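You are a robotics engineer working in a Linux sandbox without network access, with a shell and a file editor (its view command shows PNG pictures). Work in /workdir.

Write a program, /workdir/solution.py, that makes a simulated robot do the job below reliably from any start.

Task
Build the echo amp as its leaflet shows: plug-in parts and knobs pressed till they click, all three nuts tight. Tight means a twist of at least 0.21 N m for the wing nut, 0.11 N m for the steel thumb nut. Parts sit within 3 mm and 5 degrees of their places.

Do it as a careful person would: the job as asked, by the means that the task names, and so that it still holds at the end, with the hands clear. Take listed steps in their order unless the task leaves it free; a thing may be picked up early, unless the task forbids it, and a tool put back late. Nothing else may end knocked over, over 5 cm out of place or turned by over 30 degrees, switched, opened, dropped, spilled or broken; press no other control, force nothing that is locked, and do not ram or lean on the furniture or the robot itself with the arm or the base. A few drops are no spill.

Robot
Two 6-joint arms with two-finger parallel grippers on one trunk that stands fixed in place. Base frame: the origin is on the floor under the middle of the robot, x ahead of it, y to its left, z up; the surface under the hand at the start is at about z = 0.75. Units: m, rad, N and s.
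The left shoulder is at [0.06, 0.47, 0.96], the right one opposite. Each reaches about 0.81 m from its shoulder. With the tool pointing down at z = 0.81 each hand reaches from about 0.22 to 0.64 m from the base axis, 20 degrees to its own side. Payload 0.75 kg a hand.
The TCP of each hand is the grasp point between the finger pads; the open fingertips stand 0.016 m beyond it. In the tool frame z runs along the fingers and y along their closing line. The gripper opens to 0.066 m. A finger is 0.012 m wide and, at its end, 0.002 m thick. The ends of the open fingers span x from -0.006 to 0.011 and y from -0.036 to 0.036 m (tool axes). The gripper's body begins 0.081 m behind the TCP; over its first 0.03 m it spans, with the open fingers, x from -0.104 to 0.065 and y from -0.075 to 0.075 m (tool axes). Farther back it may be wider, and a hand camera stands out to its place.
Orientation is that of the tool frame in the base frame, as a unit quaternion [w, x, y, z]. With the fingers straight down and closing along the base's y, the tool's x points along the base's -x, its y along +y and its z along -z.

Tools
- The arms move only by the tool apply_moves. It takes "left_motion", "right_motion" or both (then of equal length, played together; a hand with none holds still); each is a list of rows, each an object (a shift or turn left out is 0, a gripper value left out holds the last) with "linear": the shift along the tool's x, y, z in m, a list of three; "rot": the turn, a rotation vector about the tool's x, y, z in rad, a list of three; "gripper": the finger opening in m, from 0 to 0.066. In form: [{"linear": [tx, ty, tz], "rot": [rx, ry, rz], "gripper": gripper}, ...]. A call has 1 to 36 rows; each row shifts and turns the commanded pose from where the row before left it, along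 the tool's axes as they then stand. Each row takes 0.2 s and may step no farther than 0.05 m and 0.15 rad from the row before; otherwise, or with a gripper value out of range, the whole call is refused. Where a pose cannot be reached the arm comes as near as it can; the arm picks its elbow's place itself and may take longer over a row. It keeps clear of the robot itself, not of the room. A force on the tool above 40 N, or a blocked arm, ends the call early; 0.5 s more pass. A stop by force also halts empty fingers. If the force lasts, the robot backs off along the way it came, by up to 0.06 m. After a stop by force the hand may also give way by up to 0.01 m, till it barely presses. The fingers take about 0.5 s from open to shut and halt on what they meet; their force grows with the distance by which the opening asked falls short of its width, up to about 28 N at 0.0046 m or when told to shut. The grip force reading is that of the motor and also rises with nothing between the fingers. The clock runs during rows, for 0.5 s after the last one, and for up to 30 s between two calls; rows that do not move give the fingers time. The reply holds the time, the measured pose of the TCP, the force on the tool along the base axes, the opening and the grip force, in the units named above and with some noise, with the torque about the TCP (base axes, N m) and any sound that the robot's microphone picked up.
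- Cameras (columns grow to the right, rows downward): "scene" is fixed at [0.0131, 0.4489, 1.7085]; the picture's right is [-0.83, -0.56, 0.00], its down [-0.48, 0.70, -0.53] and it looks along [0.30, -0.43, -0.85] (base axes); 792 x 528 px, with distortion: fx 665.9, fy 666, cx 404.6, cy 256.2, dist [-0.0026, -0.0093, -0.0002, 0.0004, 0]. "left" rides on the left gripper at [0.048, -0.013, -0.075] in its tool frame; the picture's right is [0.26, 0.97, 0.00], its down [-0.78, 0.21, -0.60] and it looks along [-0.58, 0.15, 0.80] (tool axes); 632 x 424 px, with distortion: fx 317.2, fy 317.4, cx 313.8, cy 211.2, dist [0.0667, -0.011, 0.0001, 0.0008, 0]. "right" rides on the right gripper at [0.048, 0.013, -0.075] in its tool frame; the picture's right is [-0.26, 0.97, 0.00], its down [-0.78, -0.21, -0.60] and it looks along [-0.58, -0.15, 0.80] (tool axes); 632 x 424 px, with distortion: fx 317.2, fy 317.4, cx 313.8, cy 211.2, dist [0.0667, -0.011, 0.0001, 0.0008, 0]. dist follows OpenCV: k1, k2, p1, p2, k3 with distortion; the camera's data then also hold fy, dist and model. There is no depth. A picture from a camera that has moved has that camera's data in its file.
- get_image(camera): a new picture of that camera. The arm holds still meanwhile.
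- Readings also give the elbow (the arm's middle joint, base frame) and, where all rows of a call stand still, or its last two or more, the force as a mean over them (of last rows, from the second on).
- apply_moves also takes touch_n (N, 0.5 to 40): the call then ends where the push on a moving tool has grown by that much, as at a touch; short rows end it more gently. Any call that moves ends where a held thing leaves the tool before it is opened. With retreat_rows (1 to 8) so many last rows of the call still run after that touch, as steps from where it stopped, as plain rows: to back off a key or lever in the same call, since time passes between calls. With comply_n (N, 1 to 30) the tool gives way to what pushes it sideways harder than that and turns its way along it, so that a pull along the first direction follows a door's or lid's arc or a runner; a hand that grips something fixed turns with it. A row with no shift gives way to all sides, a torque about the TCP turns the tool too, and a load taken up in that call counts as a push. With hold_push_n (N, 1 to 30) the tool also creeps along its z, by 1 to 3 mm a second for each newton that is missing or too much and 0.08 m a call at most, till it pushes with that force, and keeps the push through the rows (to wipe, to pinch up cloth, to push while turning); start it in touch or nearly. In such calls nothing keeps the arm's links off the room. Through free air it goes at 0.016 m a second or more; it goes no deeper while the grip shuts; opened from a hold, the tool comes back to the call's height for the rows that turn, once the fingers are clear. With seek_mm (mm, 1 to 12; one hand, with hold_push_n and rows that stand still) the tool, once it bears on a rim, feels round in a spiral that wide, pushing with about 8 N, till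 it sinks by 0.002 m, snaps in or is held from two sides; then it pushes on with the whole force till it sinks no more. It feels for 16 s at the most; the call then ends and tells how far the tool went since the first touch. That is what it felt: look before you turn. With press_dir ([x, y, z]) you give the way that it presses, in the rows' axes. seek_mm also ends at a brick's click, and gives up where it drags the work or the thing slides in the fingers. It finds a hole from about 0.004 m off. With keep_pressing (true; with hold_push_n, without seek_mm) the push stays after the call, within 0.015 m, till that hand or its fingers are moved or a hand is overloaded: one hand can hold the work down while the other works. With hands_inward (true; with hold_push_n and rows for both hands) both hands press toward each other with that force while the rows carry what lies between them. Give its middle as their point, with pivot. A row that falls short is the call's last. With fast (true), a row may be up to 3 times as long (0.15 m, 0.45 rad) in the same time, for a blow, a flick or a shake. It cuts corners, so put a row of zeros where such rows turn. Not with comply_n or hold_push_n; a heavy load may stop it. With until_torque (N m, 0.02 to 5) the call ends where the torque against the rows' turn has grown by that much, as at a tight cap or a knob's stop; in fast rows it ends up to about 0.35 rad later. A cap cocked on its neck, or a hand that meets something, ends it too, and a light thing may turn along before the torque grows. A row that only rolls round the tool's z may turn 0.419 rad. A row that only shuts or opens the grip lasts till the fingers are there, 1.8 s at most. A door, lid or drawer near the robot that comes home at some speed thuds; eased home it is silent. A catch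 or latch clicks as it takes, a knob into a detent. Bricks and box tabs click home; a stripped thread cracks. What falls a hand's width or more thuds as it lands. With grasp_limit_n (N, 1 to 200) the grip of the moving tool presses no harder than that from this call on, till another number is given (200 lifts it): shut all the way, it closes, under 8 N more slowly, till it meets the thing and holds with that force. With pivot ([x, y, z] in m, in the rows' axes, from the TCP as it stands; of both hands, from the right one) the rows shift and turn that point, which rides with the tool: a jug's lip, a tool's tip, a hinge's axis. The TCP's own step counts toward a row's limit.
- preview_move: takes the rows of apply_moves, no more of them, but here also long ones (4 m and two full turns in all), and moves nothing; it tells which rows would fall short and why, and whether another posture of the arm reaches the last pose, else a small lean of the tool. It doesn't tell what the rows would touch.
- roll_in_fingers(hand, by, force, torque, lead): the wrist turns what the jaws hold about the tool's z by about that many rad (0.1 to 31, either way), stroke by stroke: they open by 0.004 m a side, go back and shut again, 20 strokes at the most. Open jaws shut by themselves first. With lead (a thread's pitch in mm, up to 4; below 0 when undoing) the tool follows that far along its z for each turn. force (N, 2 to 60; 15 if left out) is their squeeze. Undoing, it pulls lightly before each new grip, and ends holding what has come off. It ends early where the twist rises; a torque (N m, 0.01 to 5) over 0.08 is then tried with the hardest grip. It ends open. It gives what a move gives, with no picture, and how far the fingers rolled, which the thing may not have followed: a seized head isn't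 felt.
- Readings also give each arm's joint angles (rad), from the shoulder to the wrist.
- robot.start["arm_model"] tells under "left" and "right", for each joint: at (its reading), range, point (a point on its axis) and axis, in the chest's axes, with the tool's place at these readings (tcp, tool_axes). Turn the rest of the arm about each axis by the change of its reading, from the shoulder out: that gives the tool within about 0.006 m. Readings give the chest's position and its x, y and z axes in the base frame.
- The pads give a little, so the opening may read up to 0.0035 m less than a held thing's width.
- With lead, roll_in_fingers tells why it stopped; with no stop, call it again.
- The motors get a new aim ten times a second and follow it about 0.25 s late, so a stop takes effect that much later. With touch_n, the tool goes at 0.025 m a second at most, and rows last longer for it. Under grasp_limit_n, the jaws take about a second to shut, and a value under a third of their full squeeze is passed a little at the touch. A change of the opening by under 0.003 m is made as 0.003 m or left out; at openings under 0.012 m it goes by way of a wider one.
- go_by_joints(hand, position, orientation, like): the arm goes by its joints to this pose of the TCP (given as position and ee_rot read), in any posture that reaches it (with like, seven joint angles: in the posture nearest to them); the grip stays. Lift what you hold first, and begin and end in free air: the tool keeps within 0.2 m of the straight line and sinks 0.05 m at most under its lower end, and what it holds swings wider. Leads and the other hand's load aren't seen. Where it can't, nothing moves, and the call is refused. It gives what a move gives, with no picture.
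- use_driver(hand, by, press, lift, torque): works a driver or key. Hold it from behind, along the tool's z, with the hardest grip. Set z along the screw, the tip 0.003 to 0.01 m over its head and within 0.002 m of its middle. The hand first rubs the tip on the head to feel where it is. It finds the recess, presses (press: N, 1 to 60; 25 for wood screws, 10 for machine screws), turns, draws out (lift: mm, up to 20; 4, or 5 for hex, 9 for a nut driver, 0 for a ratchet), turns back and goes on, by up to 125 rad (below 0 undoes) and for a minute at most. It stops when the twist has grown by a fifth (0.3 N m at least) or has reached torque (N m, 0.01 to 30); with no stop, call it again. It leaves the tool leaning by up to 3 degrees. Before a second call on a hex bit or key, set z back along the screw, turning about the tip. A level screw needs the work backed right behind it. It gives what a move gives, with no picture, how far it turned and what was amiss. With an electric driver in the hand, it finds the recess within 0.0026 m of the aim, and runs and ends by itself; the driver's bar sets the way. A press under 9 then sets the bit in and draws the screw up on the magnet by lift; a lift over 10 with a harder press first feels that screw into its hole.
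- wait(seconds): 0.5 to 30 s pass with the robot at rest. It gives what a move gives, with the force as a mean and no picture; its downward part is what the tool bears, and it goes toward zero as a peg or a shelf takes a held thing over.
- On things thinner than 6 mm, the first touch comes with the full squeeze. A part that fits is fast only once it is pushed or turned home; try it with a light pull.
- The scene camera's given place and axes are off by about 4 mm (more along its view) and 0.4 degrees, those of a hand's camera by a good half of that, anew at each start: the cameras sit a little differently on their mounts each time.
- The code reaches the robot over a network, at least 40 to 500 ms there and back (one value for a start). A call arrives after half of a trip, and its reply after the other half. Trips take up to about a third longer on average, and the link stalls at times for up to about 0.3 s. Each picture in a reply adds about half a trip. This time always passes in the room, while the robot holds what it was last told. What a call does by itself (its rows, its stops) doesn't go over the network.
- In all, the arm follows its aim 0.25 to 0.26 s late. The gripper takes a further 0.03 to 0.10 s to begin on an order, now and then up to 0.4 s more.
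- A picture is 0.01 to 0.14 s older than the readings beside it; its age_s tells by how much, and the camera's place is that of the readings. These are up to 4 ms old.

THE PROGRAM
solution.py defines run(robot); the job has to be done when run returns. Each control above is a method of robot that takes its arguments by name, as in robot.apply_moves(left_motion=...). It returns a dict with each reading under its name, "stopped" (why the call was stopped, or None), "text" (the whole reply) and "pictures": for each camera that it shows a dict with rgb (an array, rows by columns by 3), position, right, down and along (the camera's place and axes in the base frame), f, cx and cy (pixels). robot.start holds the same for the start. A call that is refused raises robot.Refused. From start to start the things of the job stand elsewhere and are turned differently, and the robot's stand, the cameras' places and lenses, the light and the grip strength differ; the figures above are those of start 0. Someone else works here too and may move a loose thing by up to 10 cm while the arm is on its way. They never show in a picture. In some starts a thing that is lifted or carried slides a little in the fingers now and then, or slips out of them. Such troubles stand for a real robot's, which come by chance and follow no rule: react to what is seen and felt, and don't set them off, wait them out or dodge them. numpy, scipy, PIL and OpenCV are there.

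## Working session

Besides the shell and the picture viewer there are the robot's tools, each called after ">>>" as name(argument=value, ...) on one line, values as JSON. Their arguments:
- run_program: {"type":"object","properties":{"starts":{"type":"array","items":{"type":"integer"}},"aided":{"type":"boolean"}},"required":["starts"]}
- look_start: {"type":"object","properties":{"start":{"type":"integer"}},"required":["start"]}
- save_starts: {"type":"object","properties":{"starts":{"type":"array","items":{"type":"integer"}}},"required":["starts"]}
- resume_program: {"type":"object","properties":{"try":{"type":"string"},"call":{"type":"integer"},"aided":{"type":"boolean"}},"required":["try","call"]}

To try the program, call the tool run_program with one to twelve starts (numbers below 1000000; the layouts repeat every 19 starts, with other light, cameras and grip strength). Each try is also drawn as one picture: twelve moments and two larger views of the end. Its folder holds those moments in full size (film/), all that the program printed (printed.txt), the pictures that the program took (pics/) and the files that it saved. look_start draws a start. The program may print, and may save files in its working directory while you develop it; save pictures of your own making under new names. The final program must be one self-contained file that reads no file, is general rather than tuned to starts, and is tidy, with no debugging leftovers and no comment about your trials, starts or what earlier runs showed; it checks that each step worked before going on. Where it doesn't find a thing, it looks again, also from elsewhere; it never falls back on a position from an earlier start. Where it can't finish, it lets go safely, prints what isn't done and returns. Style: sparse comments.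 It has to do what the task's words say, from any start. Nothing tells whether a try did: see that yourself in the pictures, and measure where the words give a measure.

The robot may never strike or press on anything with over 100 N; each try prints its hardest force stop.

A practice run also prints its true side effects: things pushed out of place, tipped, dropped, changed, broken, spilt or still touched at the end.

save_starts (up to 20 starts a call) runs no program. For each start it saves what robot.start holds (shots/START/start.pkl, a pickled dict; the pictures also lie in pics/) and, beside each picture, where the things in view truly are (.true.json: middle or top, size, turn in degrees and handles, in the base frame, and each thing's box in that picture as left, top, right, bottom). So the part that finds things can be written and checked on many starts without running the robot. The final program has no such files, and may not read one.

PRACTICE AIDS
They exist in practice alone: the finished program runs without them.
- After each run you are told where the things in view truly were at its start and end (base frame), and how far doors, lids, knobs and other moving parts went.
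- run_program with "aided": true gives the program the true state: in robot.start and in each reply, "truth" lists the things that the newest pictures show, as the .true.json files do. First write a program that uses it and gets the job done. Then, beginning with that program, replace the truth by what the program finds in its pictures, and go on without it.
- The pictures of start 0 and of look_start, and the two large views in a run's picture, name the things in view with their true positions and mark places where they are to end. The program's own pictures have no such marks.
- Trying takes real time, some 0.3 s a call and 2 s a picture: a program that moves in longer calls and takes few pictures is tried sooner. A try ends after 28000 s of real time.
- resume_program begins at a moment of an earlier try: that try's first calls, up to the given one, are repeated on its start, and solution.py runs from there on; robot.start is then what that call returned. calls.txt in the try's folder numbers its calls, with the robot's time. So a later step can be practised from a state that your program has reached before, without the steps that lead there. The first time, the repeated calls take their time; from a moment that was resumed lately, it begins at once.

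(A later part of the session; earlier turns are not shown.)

```bash
cd /workdir/dev; cat devkit.py; cat t48.py; cat src/p8_world.py
```

```text
import pickle,os,json,time,glob,io
import core
from core import *
np.set_printoptions(legacy="1.25",precision=2,suppress=True,linewidth=170)
KINDS={k.name:k for k in vars(core).values() if isinstance(k,Kind)}
ALIAS={'amplifier chassis':'chassis','amplifier hood':'hood','steel thumb nut':'thumb nut','flat fuse':'fuse','blue player module':'blue module','red radio module':'red module'}
def kind_of(n):
    n=ALIAS.get(n,n)
    return KINDS.get(n) or (KNOB if 'knob' in n else None)
def truth_pose(t):
    k=kind_of(t['name']);R=about(Z,t['yaw']*DEG)
    if t['tilt']>45: R=R@about(X,np.pi/2)
    return pose(np.array(t['centre'])*1000-R@k.shape.middle,R)
def from_truth(b,truth):
    for t in truth:
        k=kind_of(t['name'])
        if k is None: print('unknown',t['name']);continue
        T=truth_pose(t)
        if abs(T[2,3]-750)<2.5 and t['tilt']<45 or k is CHASSIS: T[2,3]=750
        b.add(k,T,np.diag(np.r_[1,1,2 if k is CHASSIS else .3,.3*DEG,.3*DEG,1*DEG]**2))
NV=[0]
def snap(b,view,arm,tag=''):
    os.makedirs('views',exist_ok=True)
    pickle.dump(dict(tag=tag,hand=arm.name,pic=view.picture,camera=view.camera,tool=arm.T,gap=arm.gap,time=arm.reply['time'],
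        things=[(t.name,t.T,getattr(t.parent,'name',None)) for t in b.things],truth=b.robot.truth),open(f'views/{NV[0]:03d}.pkl','wb'));NV[0]+=1
_vi=View.__init__
def vi(self,picture,*a,**k): _vi(self,picture,*a,**k);self.picture=picture
View.__init__=vi
_measure=World.measure;TXT=[]
def measure(self,view,arm,t,*a,**k):
    before=inverse(arm.camera.T)@t.T;t.fit=None
    ok=_measure(self,view,arm,t,*a,**k)
    d=twist_between(arm.camera.T@before,t.T)
    if t.fit and t.fit.count: TXT.append(f"|{t.name[:5]}{'' if ok else ' NO'} {t.fit.share:.2f}/{t.fit.count} {norm(d[:3]):.1f} {norm(d[3:])/DEG:.1f}")
    return ok
World.measure=measure
_view=World.view
def view(self,*a,**k): World.last=v=_view(self,*a,**k);return v
World.view=view
_look=World.look
def look(self,arm,*a,**k):
    TXT.clear();ok=_look(self,arm,*a,**k)
    print(f'  v{NV[0]} {arm.name[0]}'+''.join(TXT));snap(self,World.last,arm)
    return ok
World.look=look
_bear=World.bearings
def bearings(self,view,arm,*a):
    import sys
    if sys._getframe(1).f_code.co_name!='lift': return _bear(self,view,arm,*a)
    TXT.clear();ok=_bear(self,view,arm);print(f'  v{NV[0]} {arm.name[0]}'+''.join(TXT));snap(self,view,arm);return ok
World.bearings=bearings
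def note(self,view,arm,txt): print(f'  v{NV[0]} {arm.name[0]}',txt);snap(self,view,arm)
World.note=note
class P(pickle.Pickler):
    def persistent_id(s,o):
        if o is s.robot: return 'robot'
        if isinstance(o,Kind): return 'K'+o.name
        if isinstance(o,Shape):
            for k in KINDS.values():
                if k.shape is o: return 'S'+k.name
class U(pickle.Unpickler):
    def persistent_load(s,p): return s.robot if p=='robot' else KINDS[p[1:]] if p[0]=='K' else KINDS[p[1:]].shape
def save(b,name):
    for t in b.things: t.fit=None
    with open(name+'.state','wb') as f: p=P(f);p.robot=b.robot;p.dump(b)
    print('SAVED',name,'call',b.robot.calls,'t',max(a.reply['time'] for a in b.arms))
def restore(robot,path):
    with open(path,'rb') as f: u=U(f);u.robot=robot;return u.load()
class Counting:
    def __init__(s,robot,calls=0): s._r=robot;s.calls=calls;s.start=robot.start;s.Refused=robot.Refused;s.verbose=False;s.truth=None
    def __getattr__(s,n):
        f=getattr(s._r,n)
        def g(**k):
            s.calls+=1
            try: r=f(**k)
            except s.Refused as e: print('    REFUSED',s.calls,n,e,np.round(k.get('like',0),2));raise
            if r.get('truth'): s.truth=r['truth']
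            extra=[l for l in r['text'].split('\n') if l and not l.startswith(('time','left_','right_','chest','truth','stops so far','stopped in','left joints allow','right joints allow'))] if n!='get_image' else []
            if r.get('stopped') or extra: print(f'    #{s.calls} {n[:2]} t={r.get("time")}',(r.get("stopped") or '')[:90],[l[:150] for l in extra if not l.startswith('stopped (')])
            return r
        return g
def st(arm,goal=None,tag=''):
    s=f'  {tag} t={arm.reply["time"]} p={arm.place.round(1)} gap={arm.gap:.1f} gf={arm.reply[arm.name+"_gripper_force"]} F={arm.force} tq={arm.reply[arm.name+"_torque"]} lag={((arm.aim-arm.exact_joints())*1e3).round(0)}'
    if goal is not None: e=twist_between(goal,arm.T);s+=f' err={e[:3].round(1)} {(e[3:]/DEG).round(1)}'
    print(s)
_call=Arm.call
def call(self,control,**k):
    try: _call(self,control,**k)
    finally:
        r=self.reply
        with open('joints.log','ab') as f: pickle.dump(dict(hand=self.name,control=control,aim=self.aim.copy(),q=self.exact_joints(),F=self.force,tq=np.array(r[self.name+'_torque']),stop=r['stopped'],t=r['time'],T=self.T,held=getattr(self.held,'name',None),gap=self.gap),f)
Arm.call=call
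def resume(robot,run,name,calls):
    robot=Counting(robot,calls);b=restore(robot,glob.glob(f'/workdir/runs/{run}*/{name}.state')[0]);return robot,b
def one(b,k,i=0): return b.all_of(k)[i]
def rel(thing,site,tag=''):
    L=inverse(site)@thing.T;print(f'  {tag} rel {L[:3,3].round(2)} rot {(turn_vector(L[:3,:3])/DEG).round(1)}')
World.counts=0
class Dummy:
    calls=0;Refused=Exception
def offline(run,name): return restore(Dummy(),glob.glob(f'/workdir/runs/{run}*/{name}.state')[0])
def why(b,thing,T,arms=None,top=4):
    k=thing.kind;room=b.room([thing]);rows=[]
    for arm in arms or b.arms:
        for g,(G,w) in enumerate(zip(k.tools,k.widths)):
            P=T@k.turns@G;c=grasp_costs(room,arm,P,w,1.);sp=np.minimum(arm.spare_reach(P),arm.spare_reach(raised(P,40))+2);o=opening_for(w,3)
            for i in range(len(P)):
                p=P[i:i+1]
                if sp[i]>-10 and tilt_of(p[0])>124*DEG and abs(p[0,2,1])<.15:
                    cl=[room.above(p,BODY_POINTS,7)[0]-7]+[room.above(p,np.r_[x+(0,o/2,0),(x+(0,o/2,0))*(1,-1,1)],m)[0] for x,m in((TIP_POINTS,1),(SHANK_POINTS,3))]
                    rows.append((min(min(cl),sp[i]-14),f'     {arm.name[0]} g{g} w{w} lean {180-tilt_of(p[0])/DEG:.0f} cost {c[i]:.1f} spare {sp[i]:.0f} body/tip/shank {np.round(cl)}'))
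    for _,r in sorted(rows,reverse=True)[:top]: print(r)
def wall(b,x): Room.stamp(b.ground,np.array([(xx,y,1500) for xx in (x,950) for y in (-900,800)]))

_plan=Bench.plan
def keep(self,shots):
    pack=lambda p: dict(p,rgb=cv2.imencode('.png',p['rgb'])[1])
    start=dict(self.robot.start);start['pictures']={k:pack(p) for k,p in start['pictures'].items()}
    log=[dict(hand=a.name,reply={k:v for k,v in r.items() if k not in('pictures','text')},pic=pack(p),truth=[]) for a,r,p in shots]
    pickle.dump((start,log),open(f'tour{self.tours}.pkl','wb'))
Job.keep=keep

import sys,traceback,builtins
OUT=sys.stdout;SUM=[];NS=[0]
def where(e): return ' < '.join(f'{f.name}:{f.lineno}' for f in traceback.extract_tb(e.__traceback__)[::-1] if f.filename.endswith('core.py'))
_fill=Job.fill
def fill(self,site):
    i=self.sites.index(site)+2;save(self,f's{i}_{NS[0]}');print('=====',i,site.kind.name);self.step=i;_fill(self,site)
Job.fill=fill
_work=Job.work
def work(self):
    try:
        if getattr(self,'skip',False):
            self.skip=False
            for site in self.undone(): self.fill(site)
        else: _work(self)
    except Exception as e:
        NS[0]+=1;print('\nFAIL',repr(e),where(e));SUM.append(f'#{self.robot.calls} v{NV[0]} s{getattr(self,"step",0)} {str(e)[:55]} [{where(e)[:40]}]');save(self,f'f{NS[0]}')
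        if NS[0]>=Job.most: raise KeyError('enough')
        raise
Job.work=work;Job.most=7
_mr=Job.make_room
def make_room(self): print();save(self,f's1_{NS[0]}');_mr(self)
Job.make_room=make_room
def drive(robot,state=None,skip=True):
    t=time.time();sys.stdout=open('log.txt','w',buffering=1)
    try:
        if state: robot,b=resume(robot,*state);b.skip=skip;b.measure_fingers=lambda *a:None
        else: b=Job(Counting(robot))
        if state:
            del b.measure_fingers;Job.measure_fingers=lambda *a:None;b.robot.start=dict(b.robot.start,pictures=dict(left=None,right=None));Job.keep=lambda *a:None
            if not skip:
                for arm in b.arms:
                    if not arm.parked: b.free(arm)
        b.build()
        for arm in b.arms: b.park(arm)
    except Exception as e: SUM.append('CRASH '+repr(e)[:80]+where(e)[:60])
    finally: sys.stdout=OUT
    print('\n'.join(SUM[-7:]));print('undone',len(b.undone()),'wall',round((time.time()-t)/60),'cpu',round(time.process_time()))
def TRUE(b,thing):
    c=[t for t in b.robot.truth or [] if kind_of(t['name']) is thing.kind]
    if not c: return ''
    t=min(c,key=lambda t:norm(np.array(t['centre'])*1000-thing.middle));return f"T z{t['centre'][2]*1000:.1f} y{t['yaw']:.0f}"
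core.TRUE=TRUE
# t48.py run state tour kind : offline take_stock after losing a kind
from devkit import *
def shots_of(b,run,tour):
    start,log=pickle.load(open(glob.glob(f'/workdir/runs/{run}/tour{tour}.pkl')[0],'rb'))
    return [(b.arms[e['hand']=='right'],dict(e['reply'],text=''),dict(e['pic'],rgb=cv2.imdecode(e['pic']['rgb'],1))) for e in log]
if __name__=='__main__':
    run,state,tour,kind=sys.argv[1:5];kind=KINDS[kind];b=offline(run,state)
    for a in b.arms: a.held=None
    for x in b.all_of(kind):
        if not x.mounted: b.forget(x)
    b.take_stock(shots_of(b,run,tour));print()
    for x in b.all_of(kind): print(x.middle.round(1),round(tilt_of(x.T)/DEG,1),x.askew)
# ---------------------------------------------------------------- the table and its things

LYING = np.diag(np.r_[1, 1, 0.3, 0.6 * DEG, 0.6 * DEG, 3 * DEG] ** 2)
PROPPED = spread((1, 1, 3), (2, 2, 3))
ASKEW = spread(3, 5)
UNCALIBRATED = spread((15, 15, 12), (4, 4, 6))
ROUGH = spread((6, 6, 1.5), (0.5, 0.5, 8))
SLIPPED = spread((3, 3, 3), (5, 5, 3))
NUDGED = spread((4, 4, 0.3), (0.5, 0.5, 6))
JOLTED = spread((0.7, 0.7, 0), (0, 0, 0.25))
SHOVED = spread((4, 4, 0), (0, 0, 2))
SET_DOWN = spread((1.5, 1.5, 0.3), (0.4, 0.4, 3))
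HAULED = spread((3, 3, 1), (0.1, 0.1, 2))
SEATED = spread((0.6, 0.6, 0.2), (0.25, 0.25, 1))
THREADED = spread((0.3, 0.3, 0.5), (0.3, 0.3, 1))
REGRASP = 3.0
LARGE_MARKS, SMALL_MARKS = (HOOD, MAIN, CHASSIS), (TONE, NUT, KNOB)
IN_HAND = spread((1.5, 0.6, 1.0), (1, 2, 1.5))
FINGERS = {side: finger_shape(side, 0) for side in (-1, 1)}
FINGER_COVERS = {side: finger_shape(side, 1.0) for side in (-1, 1)}


class Thing(Frame):
    def __init__(self, kalman, kind, T, cov):
        super().__init__(kalman, None, T, cov)
        self.kind, self.shape, self.name, self.mounted = kind, kind.shape, kind.name, kind is CHASSIS
        self.top_known, self.two_way = kind.badge is None, kind.lies or tilt_of(T) > 1
        self.regrasps, self.askew, self.fit = 0, False, None

    @property
    def middle(self):
        return apply(self.T, self.shape.middle)

    @property
    def perched(self):
        return not self.parent and self.kind.perch > 2 and self.place[Z] > TABLE_Z + 2 and tilt_of(self.T) < 0.3


class Site:
    """Where a part belongs: on which other site, how high above its seat it enters, and which points must line up."""

    def __init__(self, kind, under, place, entry=0.0, keys=((0, 0, 0),), play=0.6, clicks=False, torque=0.0):
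        self.kind, self.under, self.local, self.entry = kind, under, pose(place), entry
        self.keys, self.play, self.clicks, self.torque = np.array(keys, float), play, clicks, torque
        self.part, self.arm, self.done = None, None, False

    @property
    def base(self):
        return self.under.part

    @property
    def T(self):
        return (self.base or self.under).T @ self.local

    def miss(self, thing):
        """How far the thing's key points are off sideways, and how high above the seat."""
        off = apply(inverse(self.T) @ thing.T, self.keys) - self.keys
        return norm(off[:, :2]).max(), off[:, Z].mean()

    def adopt(self, part, height, cov):
        """From now on the part rides on the amp, so high above its seat."""
        self.part, part.mounted = part, True
        part.reset(self.base, self.local @ pose((0, 0, height), about(Z, yaw_of(inverse(self.T) @ part.T))), cov)

    def disown(self):
        """Counts the part as loose again."""
        self.part.attach(None)
        self.part.mounted, self.part = False, None


def leaflet(chassis):
    """The sites in the order of the leaflet's steps."""
    def socket(kind, x, y, *_, **options):
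        return Site(kind, main, (x, y, 1.6), 4.7, clicks=True, **options)

    root = Site(CHASSIS, None, (0, 0, 0))
    root.part = chassis
    tone = Site(TONE, root, (0, -46, 30), 8.5, [(-71, 6, 0), (71, 6, 0)], 0.8)
    main = Site(MAIN, root, (34, 30, 17.1), 8.5, [(-53, -22, 0), (53, -22, 0)], 0.8)
    return [Site(RING, root, (*POST, 7), 46), Site(DISC, root, (*POST, 33), 20),
            Site(WING, root, (*POST, 41.7), 11.3, torque=0.21), tone, main,
            socket(FUSE, *SOCKETS["fuse"]), socket(RELAY, *SOCKETS["relay"]), *(socket(CAP, *at) for at in CAP_SOCKETS),
            socket(SINK, *SOCKETS["sink"], keys=[(-20, 0, 0), (20, 0, 0)]),
            socket(BLUE_MODULE, *SOCKETS["blue"]), socket(RED_MODULE, *SOCKETS["red"]),
            Site(HOOD, root, (0, 0, 7), 15.4, [(*at, 0) for at in STUDS], 0.9),
            *(Site(NUT, root, (*at, 61), 11, torque=0.11) for at in STUDS),
            *(Site(KNOB, tone, (x, 0, 33), 11, clicks=True) for x, _ in SHAFTS)]


class World:
    """The table with its things, as far as the cameras have shown them."""

    def __init__(self, robot):
        self.robot, self.kalman, self.things = robot, Filter(), []
        self.arms = [Arm(robot, self.kalman, name) for name in HANDS]
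        self.ground, self.searched = np.full(Room.SIZE, TABLE_Z, np.float32), PLAN[..., X] < 660
        self.sites, self.origins, self.lost, self.counts, self.in_vain, self.amp_seen = [], {}, {}, 0, 0, False

    @property
    def chassis(self):
        return self.things[0]

    def other(self, arm):
        return self.arms[arm is self.arms[0]]

    def add(self, kind, T, cov):
        self.things.append(Thing(self.kalman, kind, T, cov))
        return self.things[-1]

    def forget(self, thing):
        """Strikes a loose thing off, so that it is looked for anew."""
        self.things.remove(thing)
        self.lost[thing.kind] = thing.place

    def lose(self, thing, how):
        if not thing.mounted:
            self.forget(thing)
        raise Failed(f"the {thing.name} {how}")

    def all_of(self, kind):
        return [thing for thing in self.things if thing.kind is kind]

    def loose(self):
        return [thing for thing in self.things if not thing.mounted and not thing.parent]

    def on_amp(self, thing):
        points = apply(inverse(self.chassis.T) @ thing.T, thing.shape.points)
        return (np.abs(points[:, :2]) < CHASSIS.shape.high[:2] - 5).all(1).any()

    def bodies(self, without=()):
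        return [(thing.shape, thing.T) for thing in self.things if thing not in without]

    def room(self, without=()):
        return Room(self.ground, [(t.shape, t.T) for t in self.things if t not in without and t.parent not in self.arms])

    def view(self, arm, picture=None):
        picture = picture or arm.picture()
        tool = inverse(arm.camera.local)
        own = [(FINGER_COVERS[side], tool @ pose((0, side * arm.gap / 2, 0))) for side in (-1, 1)]
        return View(picture, arm.camera.T, own, arm.gain)

    def fit(self, view, H, shape, T, others, doubt=0):
        cov = self.kalman.doubt(H) + doubt
        J = view.jacobian(apply(T, shape.middle)[None], T[:3, 3])[0]
        reach = min(3 * np.sqrt(np.linalg.eigvalsh(J @ cov @ J.T).max()), 45)
        return view.track(shape, T, cov, others, reach if reach > 4 else 0)

    def accept(self, view, arm, H, T, fit, floor):
        soften = np.linalg.inv(np.eye(6) + fit.info @ floor)
        self.kalman.update(H, soften @ fit.info, soften @ (fit.info @ twist_between(T, fit.T) + fit.pull))
        view.camera = arm.camera.T

    def measure(self, view, arm, thing, doubt=None, least=0.55):
        """Fits a known thing to the picture and, if it matches, learns from that. With doubt, it may have shifted."""
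        if not view.shows(thing.middle, thing.shape.radius):
            return False
        T, others = thing.T, [(t.shape, t.T) for t in self.things if t is not thing]
        if thing.kind in (BLUE_MODULE, RED_MODULE) and thing.perched:
            others.append((RACK, T))
        H = thing.against(arm.camera)
        mover = self.chassis if doubt is SHOVED else thing
        fit = self.fit(view, H, thing.shape, T, others)
        if doubt is not None and fit.share < 0.9:
            A = lever(mover.place, thing.place)
            fits = [self.fit(view, H, thing.shape, T, others, A @ doubt @ A.T)]
            fits += [view.track(thing.shape, T, self.kalman.doubt(H) + doubt, others, start=raised(T, -sag))
                     for sag in (0, 4, 8, 12) if thing is arm.held]
            unsure = 85 if thing.kind is WING else 28 * (thing is arm.held and arm.hold.fine >= MAKESHIFT)
            fits += [view.track(thing.shape, swivelled(T, thing.shape, turn * DEG), self.kalman.doubt(H) + doubt, others)
                     for turn in range(-84, 85, 14) if 0 < abs(turn) <= unsure]
            wider = max(fits, key=lambda fit: fit.share * min(fit.count, 30))
            if wider.share > max(fit.share + 0.08, 0.55) and wider.count > 60 * (doubt is SHOVED):
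                fit = wider
        thing.fit = fit
        if fit.share < (0.4 if thing is arm.held else least) or fit.count < 15:
            return False
        step = twist_between(T, fit.T)
        surprise = (step @ fit.info @ step - 2 * np.trace(fit.info @ self.kalman.doubt(H))) / fit.count - 0.7
        if doubt is not None and surprise > 0:
            mover.loosen(doubt * min(surprise / 25, 1))
        size, ray = thing.shape.radius, thing.middle - view.camera[:3, 3]
        floor = spread(0.12, 0.15 / size / DEG)
        floor[:3, :3] += np.outer(ray, ray) * ((0.5 if thing is arm.held else 0.2) / size) ** 2
        self.accept(view, arm, H, T, fit, floor)
        return True

    def measure_fingers(self, arm, picture=None):
        view = self.view(arm, picture)
        view.own = []
        for side in (-1, 1):
            T = arm.T @ pose((0, side * arm.gap / 2, 0))
            H = arm.against(arm.camera, T[:3, 3])
            fit = self.fit(view, H, FINGERS[side], T, [])
            if fit.share > 0.6:
                self.accept(view, arm, H, T, fit, spread(0.3, 0.3))

    def bearings(self, view, arm, but=None):
        """Measures parts of the amp, which may have slid as a whole. Tells whether one was seen."""
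        seen = False
        for kind in LARGE_MARKS + SMALL_MARKS:
            for mark in self.all_of(kind):
                if mark.mounted and mark is not but:
                    seen |= self.measure(view, arm, mark, SHOVED if kind in LARGE_MARKS and not seen else None)
        return seen

    def look(self, arm, thing, doubt=None, at_amp=False):
        """Measures a thing in a new picture, and the amp too if asked. Tells whether the thing was seen."""
        view = self.view(arm)
        self.amp_seen = at_amp and self.bearings(view, arm, thing)
        return self.measure(view, arm, thing, doubt)

    def recall(self, shot):
        """The view of an earlier picture, from where its camera is now believed to have been."""
        arm, reply, picture = shot
        arm.take_in(reply)
        arm.moved_to(camera_pose(picture) @ inverse(arm.mount))
        return self.view(arm, picture)

    def scans(self, shots, without=()):
        return [Scan(self.recall(shot), self.bodies(without)) for shot in shots]

    def sightings(self, shots):
        """Guesses at the chassis in single pictures of an arm whose errors are still unknown, the best first."""
        found = []
        for shot in shots:
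            scan = Scan(self.recall(shot), [])
            found += [(merit, T, shot) for merit, T in find([scan], CHASSIS, CHASSIS.usual, PLAN[..., X] < 640, 2, UNCALIBRATED)[:1]]
            if found and found[-1][0] > 1.25:
                break
        return sorted((guess for guess in found if guess[0] > 0.75), key=lambda guess: -guess[0])

    def anchor(self, shots):
        """Finds the chassis, and by it the arms' largest errors."""
        found = [self.sightings([shot for shot in shots if shot[0] is arm]) for arm in self.arms]
        pairs = [(a, b) for a, b in itertools.product(*found) if norm(twist_between(a[1], b[1]) * (1, 1, 1, 0, 0, 250)) < 120]
        if not pairs:
            raise Failed("the chassis is not in sight")
        pair = max(pairs, key=lambda pair: pair[0][0] + pair[1][0])
        chassis = self.add(CHASSIS, CHASSIS.resting(pair[0][1]), spread((60, 60, 1), (0.1, 0.1, 20)))
        for _, T, shot in pair:
            view, arm = self.recall(shot), shot[0]
            H = chassis.against(arm.camera)
            fit = view.track(chassis.shape, chassis.T, self.kalman.doubt(H), start=T)
            self.accept(view, arm, H, chassis.T, fit, spread(1, 0.5))
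        self.study(shots, chassis)

    def study(self, shots, thing):
        """Measures a thing in all these pictures, the surest ones first."""
        for least in (0.8, 0.7, 0.55):
            shots = [shot for shot in shots if not self.measure(self.recall(shot), shot[0], thing, least=least)]

    def candidates(self, shots, scans, kind):
        """Guesses at things of a kind, as merit, pose and doubt. Near where one was lost, it may have fallen anyhow."""
        cov, tips = (PROPPED if kind is TONE else LYING) + ROUGH, kind in self.lost and kind.shape.radius > 25
        count = KIT[kind] - len(self.all_of(kind))
        found, guesses = find(scans, kind, kind.usual, self.searched, count + 2, cov), []
        if kind in self.lost:
            near, loose = norm(PLAN - self.lost[kind][:2]) < 160 + 80 * self.in_vain, self.loose()
            over_amp = [Scan(self.recall(shot), [(t.shape, t.T) for t in loose], self.bodies(loose)) for shot in shots]
            for rest in kind.rests:
                found += find(scans, kind, kind.poses([rest]), near & self.searched, count + 1, cov)
                if tips:
                    guesses += [(merit - 0.08, T, ASKEW) for merit, T in find_askew(over_amp, kind, rest, near, ASKEW)]
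        for merit, T in found:
            rest = kind.resting(T)
            tipped = tips and norm(apply(T - rest, kind.shape.points)).max() > 6
            guesses.append((merit, T, ASKEW) if tipped else (merit, rest, cov - ROUGH * (0, 0, 1, 1, 1, 0)))
        return guesses

    def discover(self, shots, scans, kind, guesses):
        """Adds the missing things of a kind, from the guesses that are good enough."""
        count, grey = KIT[kind] - len(self.all_of(kind)), np.ptp(kind.shape.colour[:3]) < 20
        least = np.clip(1.07 - 0.07 * self.in_vain, 0.8, 1.0 if grey else 0.85)
        print("|" + kind.name[:4], end="")  # DEV
        for merit, T, cov in sorted(guesses, key=first, reverse=True):
            middle = apply(T, kind.shape.middle)
            if all(norm(middle - thing.middle) > 12 for thing in self.things):  # DEV
                print(f" {merit:.2f}" + "a" * (cov is ASKEW) + "*" * int(count and merit > least), end="")  # DEV
            if count and merit > least and all(norm(middle - thing.middle) > 12 for thing in self.things):
                count -= 1
                thing = self.add(kind, T, cov)
                thing.askew = cov is ASKEW
                self.study([shots[k] for k in best_scans(self.scans(shots, self.things) if thing.askew else scans, kind.shape, T, 3)]
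                           if kind.shape.radius < 50 else shots, thing)
                for scan in scans:
                    scan.leave_out([(thing.shape, thing.T)])

    def chart(self, scans, earlier):
        """Maps what stands on the table besides the kit. Earlier tours tell about the cells that show badly now."""
        self.counts = tally(scans) + 0.3 * earlier
        heights = relief(*self.counts, self.bodies())
        self.searched = (heights >= TABLE_Z) & (heights <= TABLE_Z + CLUTTER) & (PLAN[..., X] > TABLE_EDGE - 10)
        cells = [np.clip((Room.CORNER[k] + np.arange(Room.SIZE[k]) - PLAN[0, 0, k]) / PACE + 0.5, 0, PLAN.shape[k] - 1)
                 for k in (X, Y)]
        self.ground = heights[np.ix_(*(axis.astype(int) for axis in cells))]
        for thing in self.things:
            if thing.perched:
                Room.stamp(self.ground, apply(thing.T, thing.shape.footprint(-6 if thing.kind is MAIN else 4)))

    def confirm(self, shots, scans, thing, least=0.6):
        """Tells whether the best pictures show the thing where it is believed to be."""
        seen = [self.measure(self.recall(shots[k]), shots[k][0], thing, SHOVED if thing.mounted else SET_DOWN, least)
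                for k in best_scans(scans, thing.shape, thing.T, 4)]
        print("   unconfirmed", thing.name, seen) if 2 * sum(seen) < len(seen) else None  # DEV
        return 2 * sum(seen) >= len(seen)

    def track_down(self, shots, scans, mark):
        """Finds the amp again by one of its parts, after it has been shoved."""
        chassis, before = self.chassis, self.chassis.T
        for _, T in find(scans, mark.kind, mark.kind.usual, norm(PLAN - mark.middle[:2]) < 200, 3, PROPPED + ROUGH):
            T = T if T[:3, X] @ before[:3, X] > 0 else swivelled(T, mark.shape)
            chassis.reset(None, CHASSIS.resting(T @ inverse(mark.T) @ chassis.T), HAULED)
            self.study(shots, mark)
            if self.confirm(shots, scans, mark):
                return
        chassis.reset(None, before, HAULED)

    def review(self, shots):
        """Makes sure of the amp, and forgets the loose things that are no longer where they were."""
        for shot in shots:
            self.bearings(self.recall(shot), shot[0])
        loose, scans = self.loose(), self.scans(shots, self.things)
        mark = next(mark for kind in LARGE_MARKS for mark in self.all_of(kind) if mark.mounted)
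        if not self.confirm(shots, scans, mark):
            if len(loose) == len(self.things) - 1:
                return self.things.clear()
            self.track_down(shots, scans, mark)
        scans = self.scans(shots, loose)
        for thing in loose:
            if not self.confirm(shots, scans, thing):
                self.forget(thing)

    def search_sites(self, shots):
        """Looks whether lost parts stand at the sites that they were brought to."""
        for site in self.sites:
            if site.arm and not site.part and site.kind in self.missing():
                thing = self.add(site.kind, raised(site.T, 3 * (site.torque > 0)), spread((1, 1, 3), (1, 1, 10)))
                if self.confirm(shots, self.scans(shots, self.things), thing, 0.7) and site.miss(thing)[0] < 3:
                    site.adopt(thing, site.miss(thing)[1], SEATED)
                    site.done = not (site.clicks or site.torque) and site.miss(thing)[1] < 2
                else:
                    self.things.remove(thing)

    def search_decks(self, shots):
        """Looks for small parts that have fallen onto the amp."""
        for deck in [thing for thing in self.things if thing.mounted and thing.kind in LARGE_MARKS]:
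            lost = [kind for kind in self.missing() if kind in self.lost and kind.shape.radius < 30]
            scans = [DeckScan(self.recall(shot), self.bodies(), deck) for shot in shots if lost]
            for kind in lost:
                found = [find(scans, kind, raised(kind.poses([rest]), scans[0].level), True, 2, LYING + ROUGH)
                         for rest in kind.rests]
                guesses = [(merit + 0.2, scans[0].resting(kind, T), LYING) for merit, T in sum(found, [])]
                self.discover(shots, scans, kind, guesses)

    def take_stock(self, shots):
        """Finds the kit in the pictures of a tour, the large parts first, as they teach the arms' errors."""
        for arm in self.arms:
            arm.gain = np.median([View(picture, camera_pose(picture)).gain for taker, _, picture in shots if taker is arm], 0)
        if self.things:
            self.review(shots)
        if not self.things:
            self.anchor(shots)
            self.counts = 0
        for kind in self.missing():
            if kind.shape.radius > 50:
                scans = self.scans(shots)
                self.discover(shots, scans, kind, self.candidates(shots, scans, kind))
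        scans, earlier = self.scans(shots), self.counts
        self.chart(scans, earlier)
        for _ in range(2):
            for kind in self.missing():
                self.discover(shots, scans, kind, self.candidates(shots, scans, kind))
            self.chart(scans, earlier)
        self.search_sites(shots)
        self.search_decks(shots)
        self.in_vain = self.in_vain + 1 if self.missing() else 0

    def missing(self):
        return [kind for kind, count in KIT.items() if len(self.all_of(kind)) < count]
```

```bash
cd /workdir/dev; cat src/p7_find.py; cat src/pA_job.py
```

```text
# ---------------------------------------------------------------- finding things

PACE = 2.0
CLUTTER = 12.0
PLAN = np.stack(np.meshgrid(np.arange(240, 800, PACE), np.arange(-800, 700, PACE), indexing="ij"), -1).astype(np.float32)


class Scan:
    """A view that is searched for things not yet known. It leaves out what known bodies cover, but not the backdrop."""

    def __init__(self, view, bodies, backdrop=()):
        self.view, self.bodies, self.level = view, list(backdrop), 0.0
        self.open = 1 - cv2.dilate(view.cover([]), np.ones((9, 9))).astype(np.float32)
        self.leave_out(bodies)

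    def leave_out(self, bodies):
        self.bodies += bodies
        self.open *= 1 - cv2.dilate(self.view.cover(bodies), np.ones((5, 5)))

    def strangeness(self, shades):
        return strangeness(shades)

    def resemblance(self, shades, shape):
        """How much shades look like a body, and how much they speak against its edge being near."""
        strange, like = self.strangeness(shades), likeness(shades, shape.colour)
        return strange * like, strange * (0.35 + 0.65 * like if shape.colour[3] > 0 else like)

    def resting(self, kind, T):
        return raised(kind.resting(raised(T, -self.level)), self.level)

    def plan(self, height):
        """The picture laid over the table's plan at this height: which cells it shows, and their shades."""
        camera, lens = np.float32(self.view.camera), self.view.lens
        drop, way = camera[Z, 3] - np.float32(TABLE_Z + height), PLAN - camera[:2, 3]
        local = way @ camera[:2, :3] - drop * camera[Z, :3]
        steep = way[..., X] ** 2 + way[..., Y] ** 2 < (1.5 * drop) ** 2
        seen = steep & (np.maximum(np.abs(local[..., X]), 1.5 * np.abs(local[..., Y])) < 1.1 * local[..., Z])
        pixels = np.full(PLAN.shape, -9, np.float32)
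        pixels[seen] = lens.project(local[seen])
        shown = sample(self.open, pixels) > 0.99
        return shown, shade(sample(self.view.rgb, pixels)[shown] * self.view.gain)

    def window(self, shape, T, widen):
        """A coarse grid of pixels round a body, with their shades and whether they are open."""
        middle = apply(inverse(self.view.camera), apply(T, shape.middle))
        pace = max(1.0, shape.radius * self.view.lens.focal[0] / middle[Z] / 18)
        half = int(widen * shape.radius * self.view.lens.focal[0] / middle[Z] / pace) + 4
        pixels = pixel_grid(*(u + pace * np.arange(-half, half + 1) for u in self.view.lens.project(middle)))
        return pixels, self.view.shades(pixels), sample(self.open, pixels)

    def stencil(self, shape, T, rays):
        """The body's colours in a window, its silhouette and a band round that."""
        _, index, colours = self.view.render(rays.reshape(-1, 3), [(shape, T)])
        inside = np.float32(index >= 0).reshape(rays.shape[:2])
        band = cv2.dilate(inside, np.ones((7, 7))) - cv2.dilate(inside, np.ones((3, 3)))
        return colours.reshape(*inside.shape, 4), inside, band

    def slide(self, shape, poses):
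        """Shifts each pose along the table to where its silhouette fits best. Returns merits and poses."""
        pixels, shades, shown = self.window(shape, poses[0], 1.9)
        edge = len(pixels) // 5
        rays = self.view.rays(pixels[edge:-edge, edge:-edge])
        own, clutter = (np.float32(values * shown) for values in self.resemblance(shades, shape))
        found = []
        for T in poses:
            colours, inside, band = self.stencil(shape, T, rays)
            weight = np.float32(inside * (0.25 + likeness(shade(colours), shape.colour)))
            merits = [cv2.matchTemplate(a, b, cv2.TM_CCORR) for a, b in
                      ((own, weight), (shown, weight), (clutter, band), (shown, band))]
            merits = merits[0] / (0.7 * merits[1] + 0.3 * weight.sum() + 1) - merits[2] / (merits[3] + 0.2 * band.sum() + 1)
            middle, best = apply(T, shape.middle), np.unravel_index(merits.argmax(), merits.shape)
            pixel = self.view.project(middle) + pixels[best] - pixels[edge, edge]
            found.append((merits.max(), shifted(T, self.view.on_level(pixel, middle[Z]) - middle)))
        return found

    def judge(self, shape, T):
        """How well the body explains its pixels, and how much of it is in sight."""
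        pixels, shades, shown = self.window(shape, T, 1.05)
        colours, inside, band = self.stencil(shape, T, self.view.rays(pixels))
        strange = self.strangeness(shades)
        agreement = np.where(colours[..., 3] > 0, 0.3 + 0.7 * strange, strange) * likeness(shades, colours)
        clutter = self.resemblance(shades, shape)[1]
        merit = np.average(agreement, weights=inside * shown + 1e-6) - np.average(clutter, weights=band * shown + 1e-6)
        return merit, (inside * shown).sum() / (inside.sum() + 1)

    def sharpness(self, shape, T):
        """How good a look this view gives of the body."""
        middle = apply(T, shape.middle)
        if not self.view.shows(middle):
            return 0.0
        pixels, _, shown = self.window(shape, T, 1.05)
        inside = self.stencil(shape, T, self.view.rays(pixels))[1]
        in_sight, size = (inside * shown).sum() / (inside.sum() + 1), np.sqrt(inside.sum()) * norm(pixels[0, 1] - pixels[0, 0])
        return in_sight ** 3 * size * unit(self.view.camera[:3, 3] - middle)[Z]


class DeckScan(Scan):
    """A view in which the flat top of a known thing is searched instead of the table."""

    def __init__(self, view, bodies, deck):
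        super().__init__(view, [], bodies)
        self.colour, self.level = deck.shape.colour, deck.place[Z] + deck.shape.deck - TABLE_Z
        rays = view.rays(pixel_grid(*(np.arange(1.5, size, 4) for size in view.lens.size)))
        heights = view.camera[Z, 3] + rays[..., Z] * view.render(rays.reshape(-1, 3), bodies)[0].reshape(rays.shape[:2])
        self.open *= cv2.resize(np.float32(np.abs(heights - TABLE_Z - self.level) < 1.5), self.open.shape[::-1])

    def strangeness(self, shades):
        return 1 - likeness(shades, self.colour)


def seeds(scans, shape, height, allowed, count):
    """Points of the table where a patch of the body's colour and size shows."""
    sums = np.zeros((3, *PLAN.shape[:2]), np.float32)
    for scan in scans:
        shown, shades = scan.plan(height)
        sums[:, shown] += (*scan.resemblance(shades, shape), np.ones(len(shades)))
    size = 0.3 * np.sqrt(np.sort(shape.high - shape.low)[1:].prod()) / PACE
    own, clutter = (cv2.GaussianBlur(sums[k], (0, 0), sigma) / (cv2.GaussianBlur(sums[2], (0, 0), sigma) + 0.2)
                    for k, sigma in ((0, size), (1, 2.2 * size)))
    merit = allowed * own * (1 - clutter) ** 3
    peaks = np.argwhere((merit == cv2.dilate(merit, np.ones((7, 7)))) & (merit > 0.005))
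    return [np.r_[PLAN[i, j], TABLE_Z] for i, j in sorted(peaks, key=lambda peak: -merit[tuple(peak)])[:count]]


def best_scans(scans, shape, T, count):
    sharpness = np.array([scan.sharpness(shape, T) for scan in scans])
    return [k for k in np.argsort(-sharpness)[:count] if sharpness[k] > 0.15 * sharpness.max()]


def swivelled(T, shape, angle=np.pi):
    middle = apply(T, shape.middle)
    return shifted(spin(angle) @ shifted(T, -middle), middle)


def examine(scans, shape, T, cov):
    """Fits a guess to these views. Returns its merit and its pose."""
    for scan in scans:
        fit = scan.view.track(shape, T, cov, scan.bodies, 14 if shape.radius > 50 else 6)
        if fit.share > 0.45:
            T, cov = fit.T, np.linalg.inv(np.linalg.inv(cov) + 0.1 * fit.share ** 8 * fit.info)
    rows = []
    for scan in scans:
        fit = scan.view.track(shape, T, spread(1.5, 0.7), scan.bodies)
        rows.append((*scan.judge(shape, fit.T), fit.share))
    colours, in_sight, edges = np.transpose(rows)
    return (colours + edges) @ in_sight ** 2 / (in_sight @ in_sight + 0.15), T


def leads(scans, shape, lies, allowed, count):
    """For each likely spot its best views, and for the first two of these the poses that suit them."""
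    for point in seeds(scans, shape, apply(lies[-1], shape.heart)[Z], allowed, count):
        poses = shifted(lies, point)
        near = [scans[k] for k in best_scans(scans, shape, poses[0], 4)]
        guesses = [sorted(scan.slide(shape, poses), key=first, reverse=True)[:3] for scan in near[:2]]
        if guesses and max(guess[0][0] for guess in guesses) > 0:
            yield near, np.array([[T for _, T in guess] for guess in guesses])


def find(scans, kind, lies, allowed, count, cov):
    """The best candidates for a kind of part that lies in one of these ways, as merit and pose."""
    shape, found = kind.shape, []

    def best_of(near, poses):
        return max((examine(near, shape, T, cov) for T in poses), key=first)

    tried = [(best_of(near, poses[:, 0])[0], near, poses.reshape(-1, 4, 4))
             for near, poses in leads(scans, shape, lies, allowed, count if shape.radius > 50 else 4 * count + 4)]
    for _, near, poses in sorted(tried, key=first, reverse=True)[:count]:
        best = best_of(near, poses)
        for _ in range(3 if best[0] > 0.5 else 0):
            rest = near[0].resting(kind, best[1])
            near = [scans[k] for k in best_scans(scans, shape, rest, 4)] or near
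            before, best = best[0], best_of(near, [rest, swivelled(rest, shape)] if len(kind.turns) == 1 else [rest])
            if best[0] < before + 0.04:
                break
        found.append(best)
    return sorted(found, key=first, reverse=True)


def find_askew(scans, kind, rest, allowed, cov):
    """Candidates for a part that lies on top of other things, tipped away from this rest."""
    shape, guesses, found = kind.shape, [], []

    def overlap(near, T):
        sunk = max(TABLE_Z - 3 - apply(T, shape.points)[:, Z].min(), 0)
        return np.mean([scan.judge(shape, T)[0] for scan in near]) - sunk / 50

    def tipped(T, steps):
        middle = apply(T, shape.middle)
        return nudged(pose(middle), steps * (8, 8, 8, 0.25, 0.25, 0.25)) @ shifted(T, -middle)

    for height in (7, 27):
        for near, poses in leads(scans, shape, raised(kind.poses([rest]), height), allowed, 2):
            guesses.append(max(((overlap(near, T), near, T) for T in poses.reshape(-1, 4, 4)), key=first))
    for _, near, guess in sorted(guesses, key=first, reverse=True)[:2]:
        steps = minimize(lambda steps: -overlap(near, tipped(guess, steps)), np.zeros(6), method="Nelder-Mead",
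                         options={"initial_simplex": np.eye(7, 6) - 0.15, "maxfev": 250}).x
        T = examine(near, shape, tipped(guess, steps), cov)[1]
        found += [examine(near, shape, T @ spin(angle), cov) for angle in (0, np.pi)]
    return found


def morph(cells, operation, size):
    disc = cv2.getStructuringElement(cv2.MORPH_ELLIPSE, (int(size / PACE) | 1,) * 2)
    return cv2.morphologyEx(cells.astype(np.uint8), operation, disc) > 0


def patch_areas(cells):
    """For each marked cell, the area of the patch that it belongs to."""
    _, labels, stats, _ = cv2.connectedComponentsWithStats(cells.astype(np.uint8))
    return cells * stats[labels, cv2.CC_STAT_AREA] * PACE ** 2


def tally(scans):
    """For each cell of the plan, how often it shows, and how often as bare table."""
    counts = np.zeros((2, *PLAN.shape[:2]))
    for scan in scans:
        cells, shades = scan.plan(2)
        counts[:, cells] += np.ones(len(shades)), 1 - strangeness(shades)
    return counts


def relief(shown, bare, bodies):
    """Heights over the plan of what is no part of the kit: low clutter, the leaning leaflet and the wall."""
    areas = patch_areas(morph(bare > 0.5 * shown, cv2.MORPH_OPEN, 26))
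    clear = np.argwhere(areas > 0.15 * areas.max())
    table, known = np.zeros((2, *PLAN.shape[:2]), np.uint8)
    cv2.fillConvexPoly(table, cv2.convexHull(clear[:, ::-1].astype(np.int32)), 1)
    for shape, T in bodies:
        corners = (apply(T, np.vstack(shape.hulls))[:, :2] - PLAN[0, 0]) / PACE
        cv2.fillConvexPoly(known, cv2.convexHull(corners[:, ::-1].round().astype(np.int32)), 1)
    odd = patch_areas((bare < 0.3 * shown) & (table > 0) & ~morph(known, cv2.MORPH_DILATE, 8)) > 50
    tall = odd & morph(morph(odd, cv2.MORPH_OPEN, 66), cv2.MORPH_DILATE, 30)
    behind = np.maximum.accumulate(tall & (PLAN[..., X] > 400), axis=0).cumsum(0) * PACE
    heights = np.where(table > 0, TABLE_Z + CLUTTER * odd, TABLE_Z - 1)
    heights = np.maximum(heights, (behind > 0) * (TABLE_Z + np.minimum(CLUTTER + behind / 0.215, 320)))
    heights[0], heights[int(np.percentile(clear[:, 0], 99)):] = TABLE_Z - 1, 1500
    return heights.astype(np.float32)


# ---------------------------------------------------------------- the job

# Where a hand goes to survey its side of the table: x, y, z, yaw and lean in degrees.
TOUR = ([(320, 120, 1090, 0, 8)] + [(270, y, 960, 0, 0) for y in (20, 190, 360, 520)]
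        + [(400, y, 950, 0, 12) for y in (450, 250, 70)]
        + [(480, y, 970, 90, 18) for y in (130, 250, 370)] + [(480, y, 970, -90, 18) for y in (400, 280, 160)])


class Job(Bench):
    def __init__(self, robot):
        super().__init__(robot)
        self.tours = 0

    def survey(self):
        """Tours the table with both hand cameras, each time along another way."""
        shots, offset = [], about(Z, 2.4 * self.tours) @ (30, 0, -15) * (self.tours > 0)
        self.tours += 1
        for arm in self.arms:
            side = np.sign(arm.shoulder[Y])
            for x, y, z, yaw, lean in TOUR:
                R = about(Y, -lean * DEG) @ about(Z, side * (yaw + offset[Y] / 2) * DEG) @ DOWN
                self.travel(arm, pose((x, side * y, z) + offset, R), 66)
                shots.append((arm, arm.reply, arm.picture()))
        self.keep(shots)  # DEV
        try:
            self.take_stock(shots)
        finally:
            for arm in self.arms:
                arm.pause()

    def toll(self, site, shifts):
        """How awkward it is for either arm to bring its part to a site, with the chassis shifted in these ways."""
        kind, room, tolls = site.kind, self.room(self.things), []
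        for arm in self.arms:
            far = norm((site.T[:3, 3] + shifts - arm.shoulder)[:, :2]) + 20 * (kind is HOOD)
            handed = all(norm((thing.place - arm.shoulder)[:2]) > 700 for thing in self.all_of(kind))
            tolls.append((np.maximum(far - 550, 0) / 30) ** 2 + 50 * (site.torque > 0) * (far > 580)
                         + handed * (1.5 + kind.shape.radius / 25))
            if kind.shape.radius > 50 and self.all_of(kind):
                tools = kind.tools[(kind.fines < MAKESHIFT) & (tilt_of(kind.tools) > 2.4)]
                widths = kind.widths[(kind.fines < MAKESHIFT) & (tilt_of(kind.tools) > 2.4)]
                there = grasp_costs(room, arm, shifted(site.T, shifts)[:, None] @ tools, widths, 2.0).min(1)
                here = grasp_costs(room, arm, self.all_of(kind)[0].T @ kind.tools, kind.widths, 0.3).min()
                tolls[-1] += 50 * np.isinf(there) + kind.shape.radius / 8 * np.isinf(here)
        return np.min(tolls, 0)

    def berth(self, chassis):
        """The shift of the chassis that brings its sites best into reach, and the loose things in its way."""
        shifts = np.array([(x, y, 0) for x in range(-220, 50, 10) for y in range(-150, 160, 10)], float)
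        steps = np.linspace(0, 1, 13)[:, None, None, None]
        movable = [thing for thing in self.loose() if thing.kind.perch < 2]
        sole = apply(chassis.T, chassis.shape.footprint(0, 18))
        free = self.room(movable + [chassis]).free_radius(sole + steps * shifts[:, None]).min(2)
        clear = (free[2:] >= np.clip(free[0] - 1, 2, 10)).all(0) | ~shifts.any(1)
        shifts, hinders = shifts[clear], []
        cost = norm(shifts) / 80 + np.maximum(16 - free[-1, clear], 0) / 8 + 0.7 * shifts.any(1)
        cost += sum(self.toll(site, shifts) for site in self.sites)
        for thing in movable:
            points = apply(inverse(chassis.T), apply(thing.T, thing.shape.points) - steps * shifts[:, None])
            gap = (np.abs(points[..., :2]) - chassis.shape.high[:2]).max(-1).min(2)
            hinders.append((gap < np.minimum(gap[0] - 1, 12)).any(0) | (gap[-1] < 14) & (thing.kind is not HOOD))
            cost += {TONE: 3, HOOD: 8}.get(thing.kind, 1) * hinders[-1]
        best = cost.argmin()
        print("   berth", shifts[best], round(cost[best], 1), [thing.name for thing, hinder in zip(movable, hinders) if hinder[best]])  # DEV
        return shifts[best], [thing for thing, hinder in zip(movable, hinders) if hinder[best]]

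    def make_room(self):
        """Clears the way and slides the chassis to where both hands reach it."""
        chassis = self.chassis
        for _ in range(3):
            shift, hindrances = self.berth(chassis)
            lane = apply(chassis.T, chassis.shape.footprint(20))
            self.clear_away(hindrances, [np.r_[lane, lane + shift]])
            if not shift.any():
                return
            self.haul(chassis, shifted(chassis.T, shift))

    def pick(self, site):
        """The part for a site. Like parts are shared out from right to left."""
        spare = sorted((thing for thing in self.loose() if thing.kind is site.kind), key=lambda thing: thing.place[Y])
        places = sorted(other.T[Y, 3] for other in self.sites if other.kind is site.kind and not other.part)
        if not spare:
            screens = [thing for thing in self.loose() if thing.kind is HOOD and self.in_vain == 2]
            self.clear_away(screens, [apply(hood.T, hood.shape.footprint(-30)) for hood in screens])
            raise Failed(f"no {site.kind.name} is in sight")
        for thing in spare:
            if site.miss(thing)[0] < 12:
                return thing
        return spare[min(places.index(site.T[Y, 3]), len(spare) - 1)]

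    def fill(self, site):
        """Does one step of the leaflet. A part that will not click is taken out, and turned over if it may be upside down."""
        thing = site.part or self.pick(site)
        if site.kind is HOOD and not site.part:
            self.make_way(thing, site.T)
        for _ in range(3):
            if not site.part:
                self.insert(thing, site)
            if site.torque:
                self.screw(site)
            elif site.clicks and not site.done:
                self.push_home(site)
            if site.done:
                return self.reseat(site)
            site.disown()
            if not site.clicks:
                break
            if thing.two_way:
                thing.local = thing.local @ site.kind.flip
        raise Failed(f"the {site.kind.name} is not seated")

    def reseat(self, site):
        """Presses the plug-in parts round a site again if one was heard to come loose."""
        if "pop" in site.arm.heard:
            for other in self.sites:
                if other.clicks and other.done and norm(other.T[:3, 3] - site.T[:3, 3]) < 45:
                    other.done = False
                    self.push_home(other)
                    other.done = True

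    def work(self):
        """Goes on from where the job stands."""
        self.survey()
        if not any(site.part for site in self.sites):
            if self.missing():
                self.survey()
            self.sites = leaflet(self.chassis)
            self.make_room()
        for site in self.undone():
            self.fill(site)

    def undone(self):
        return [site for site in self.sites if not site.done]

    def build(self):
        """Works till the amp is built or the same step has gone wrong several times."""
        for arm in self.arms:
            self.measure_fingers(arm, self.robot.start["pictures"][arm.name])
        setbacks = []
        while setbacks.count(len(self.undone())) < 5:
            try:
                return self.work()
            except Failed as trouble:
                print(f"Setback: {trouble}.")
                setbacks.append(len(self.undone()))
                for arm in self.arms:
                    if not arm.parked:
                        self.free(arm)
                for thing in self.loose() if self.sites and setbacks.count(setbacks[-1]) > 1 else ():
                    if thing.kind is self.undone()[0].kind:
                        self.forget(thing)


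def run(robot):
    job = Job(robot)
    job.build()
    for arm in job.arms:
        with suppress(Failed):
            job.park(arm)
    undone = [site.kind.name for site in job.undone()] if job.sites else ["everything"]
    print("Not done: " + ", ".join(undone) + "." if undone else "The amp is built.")
```

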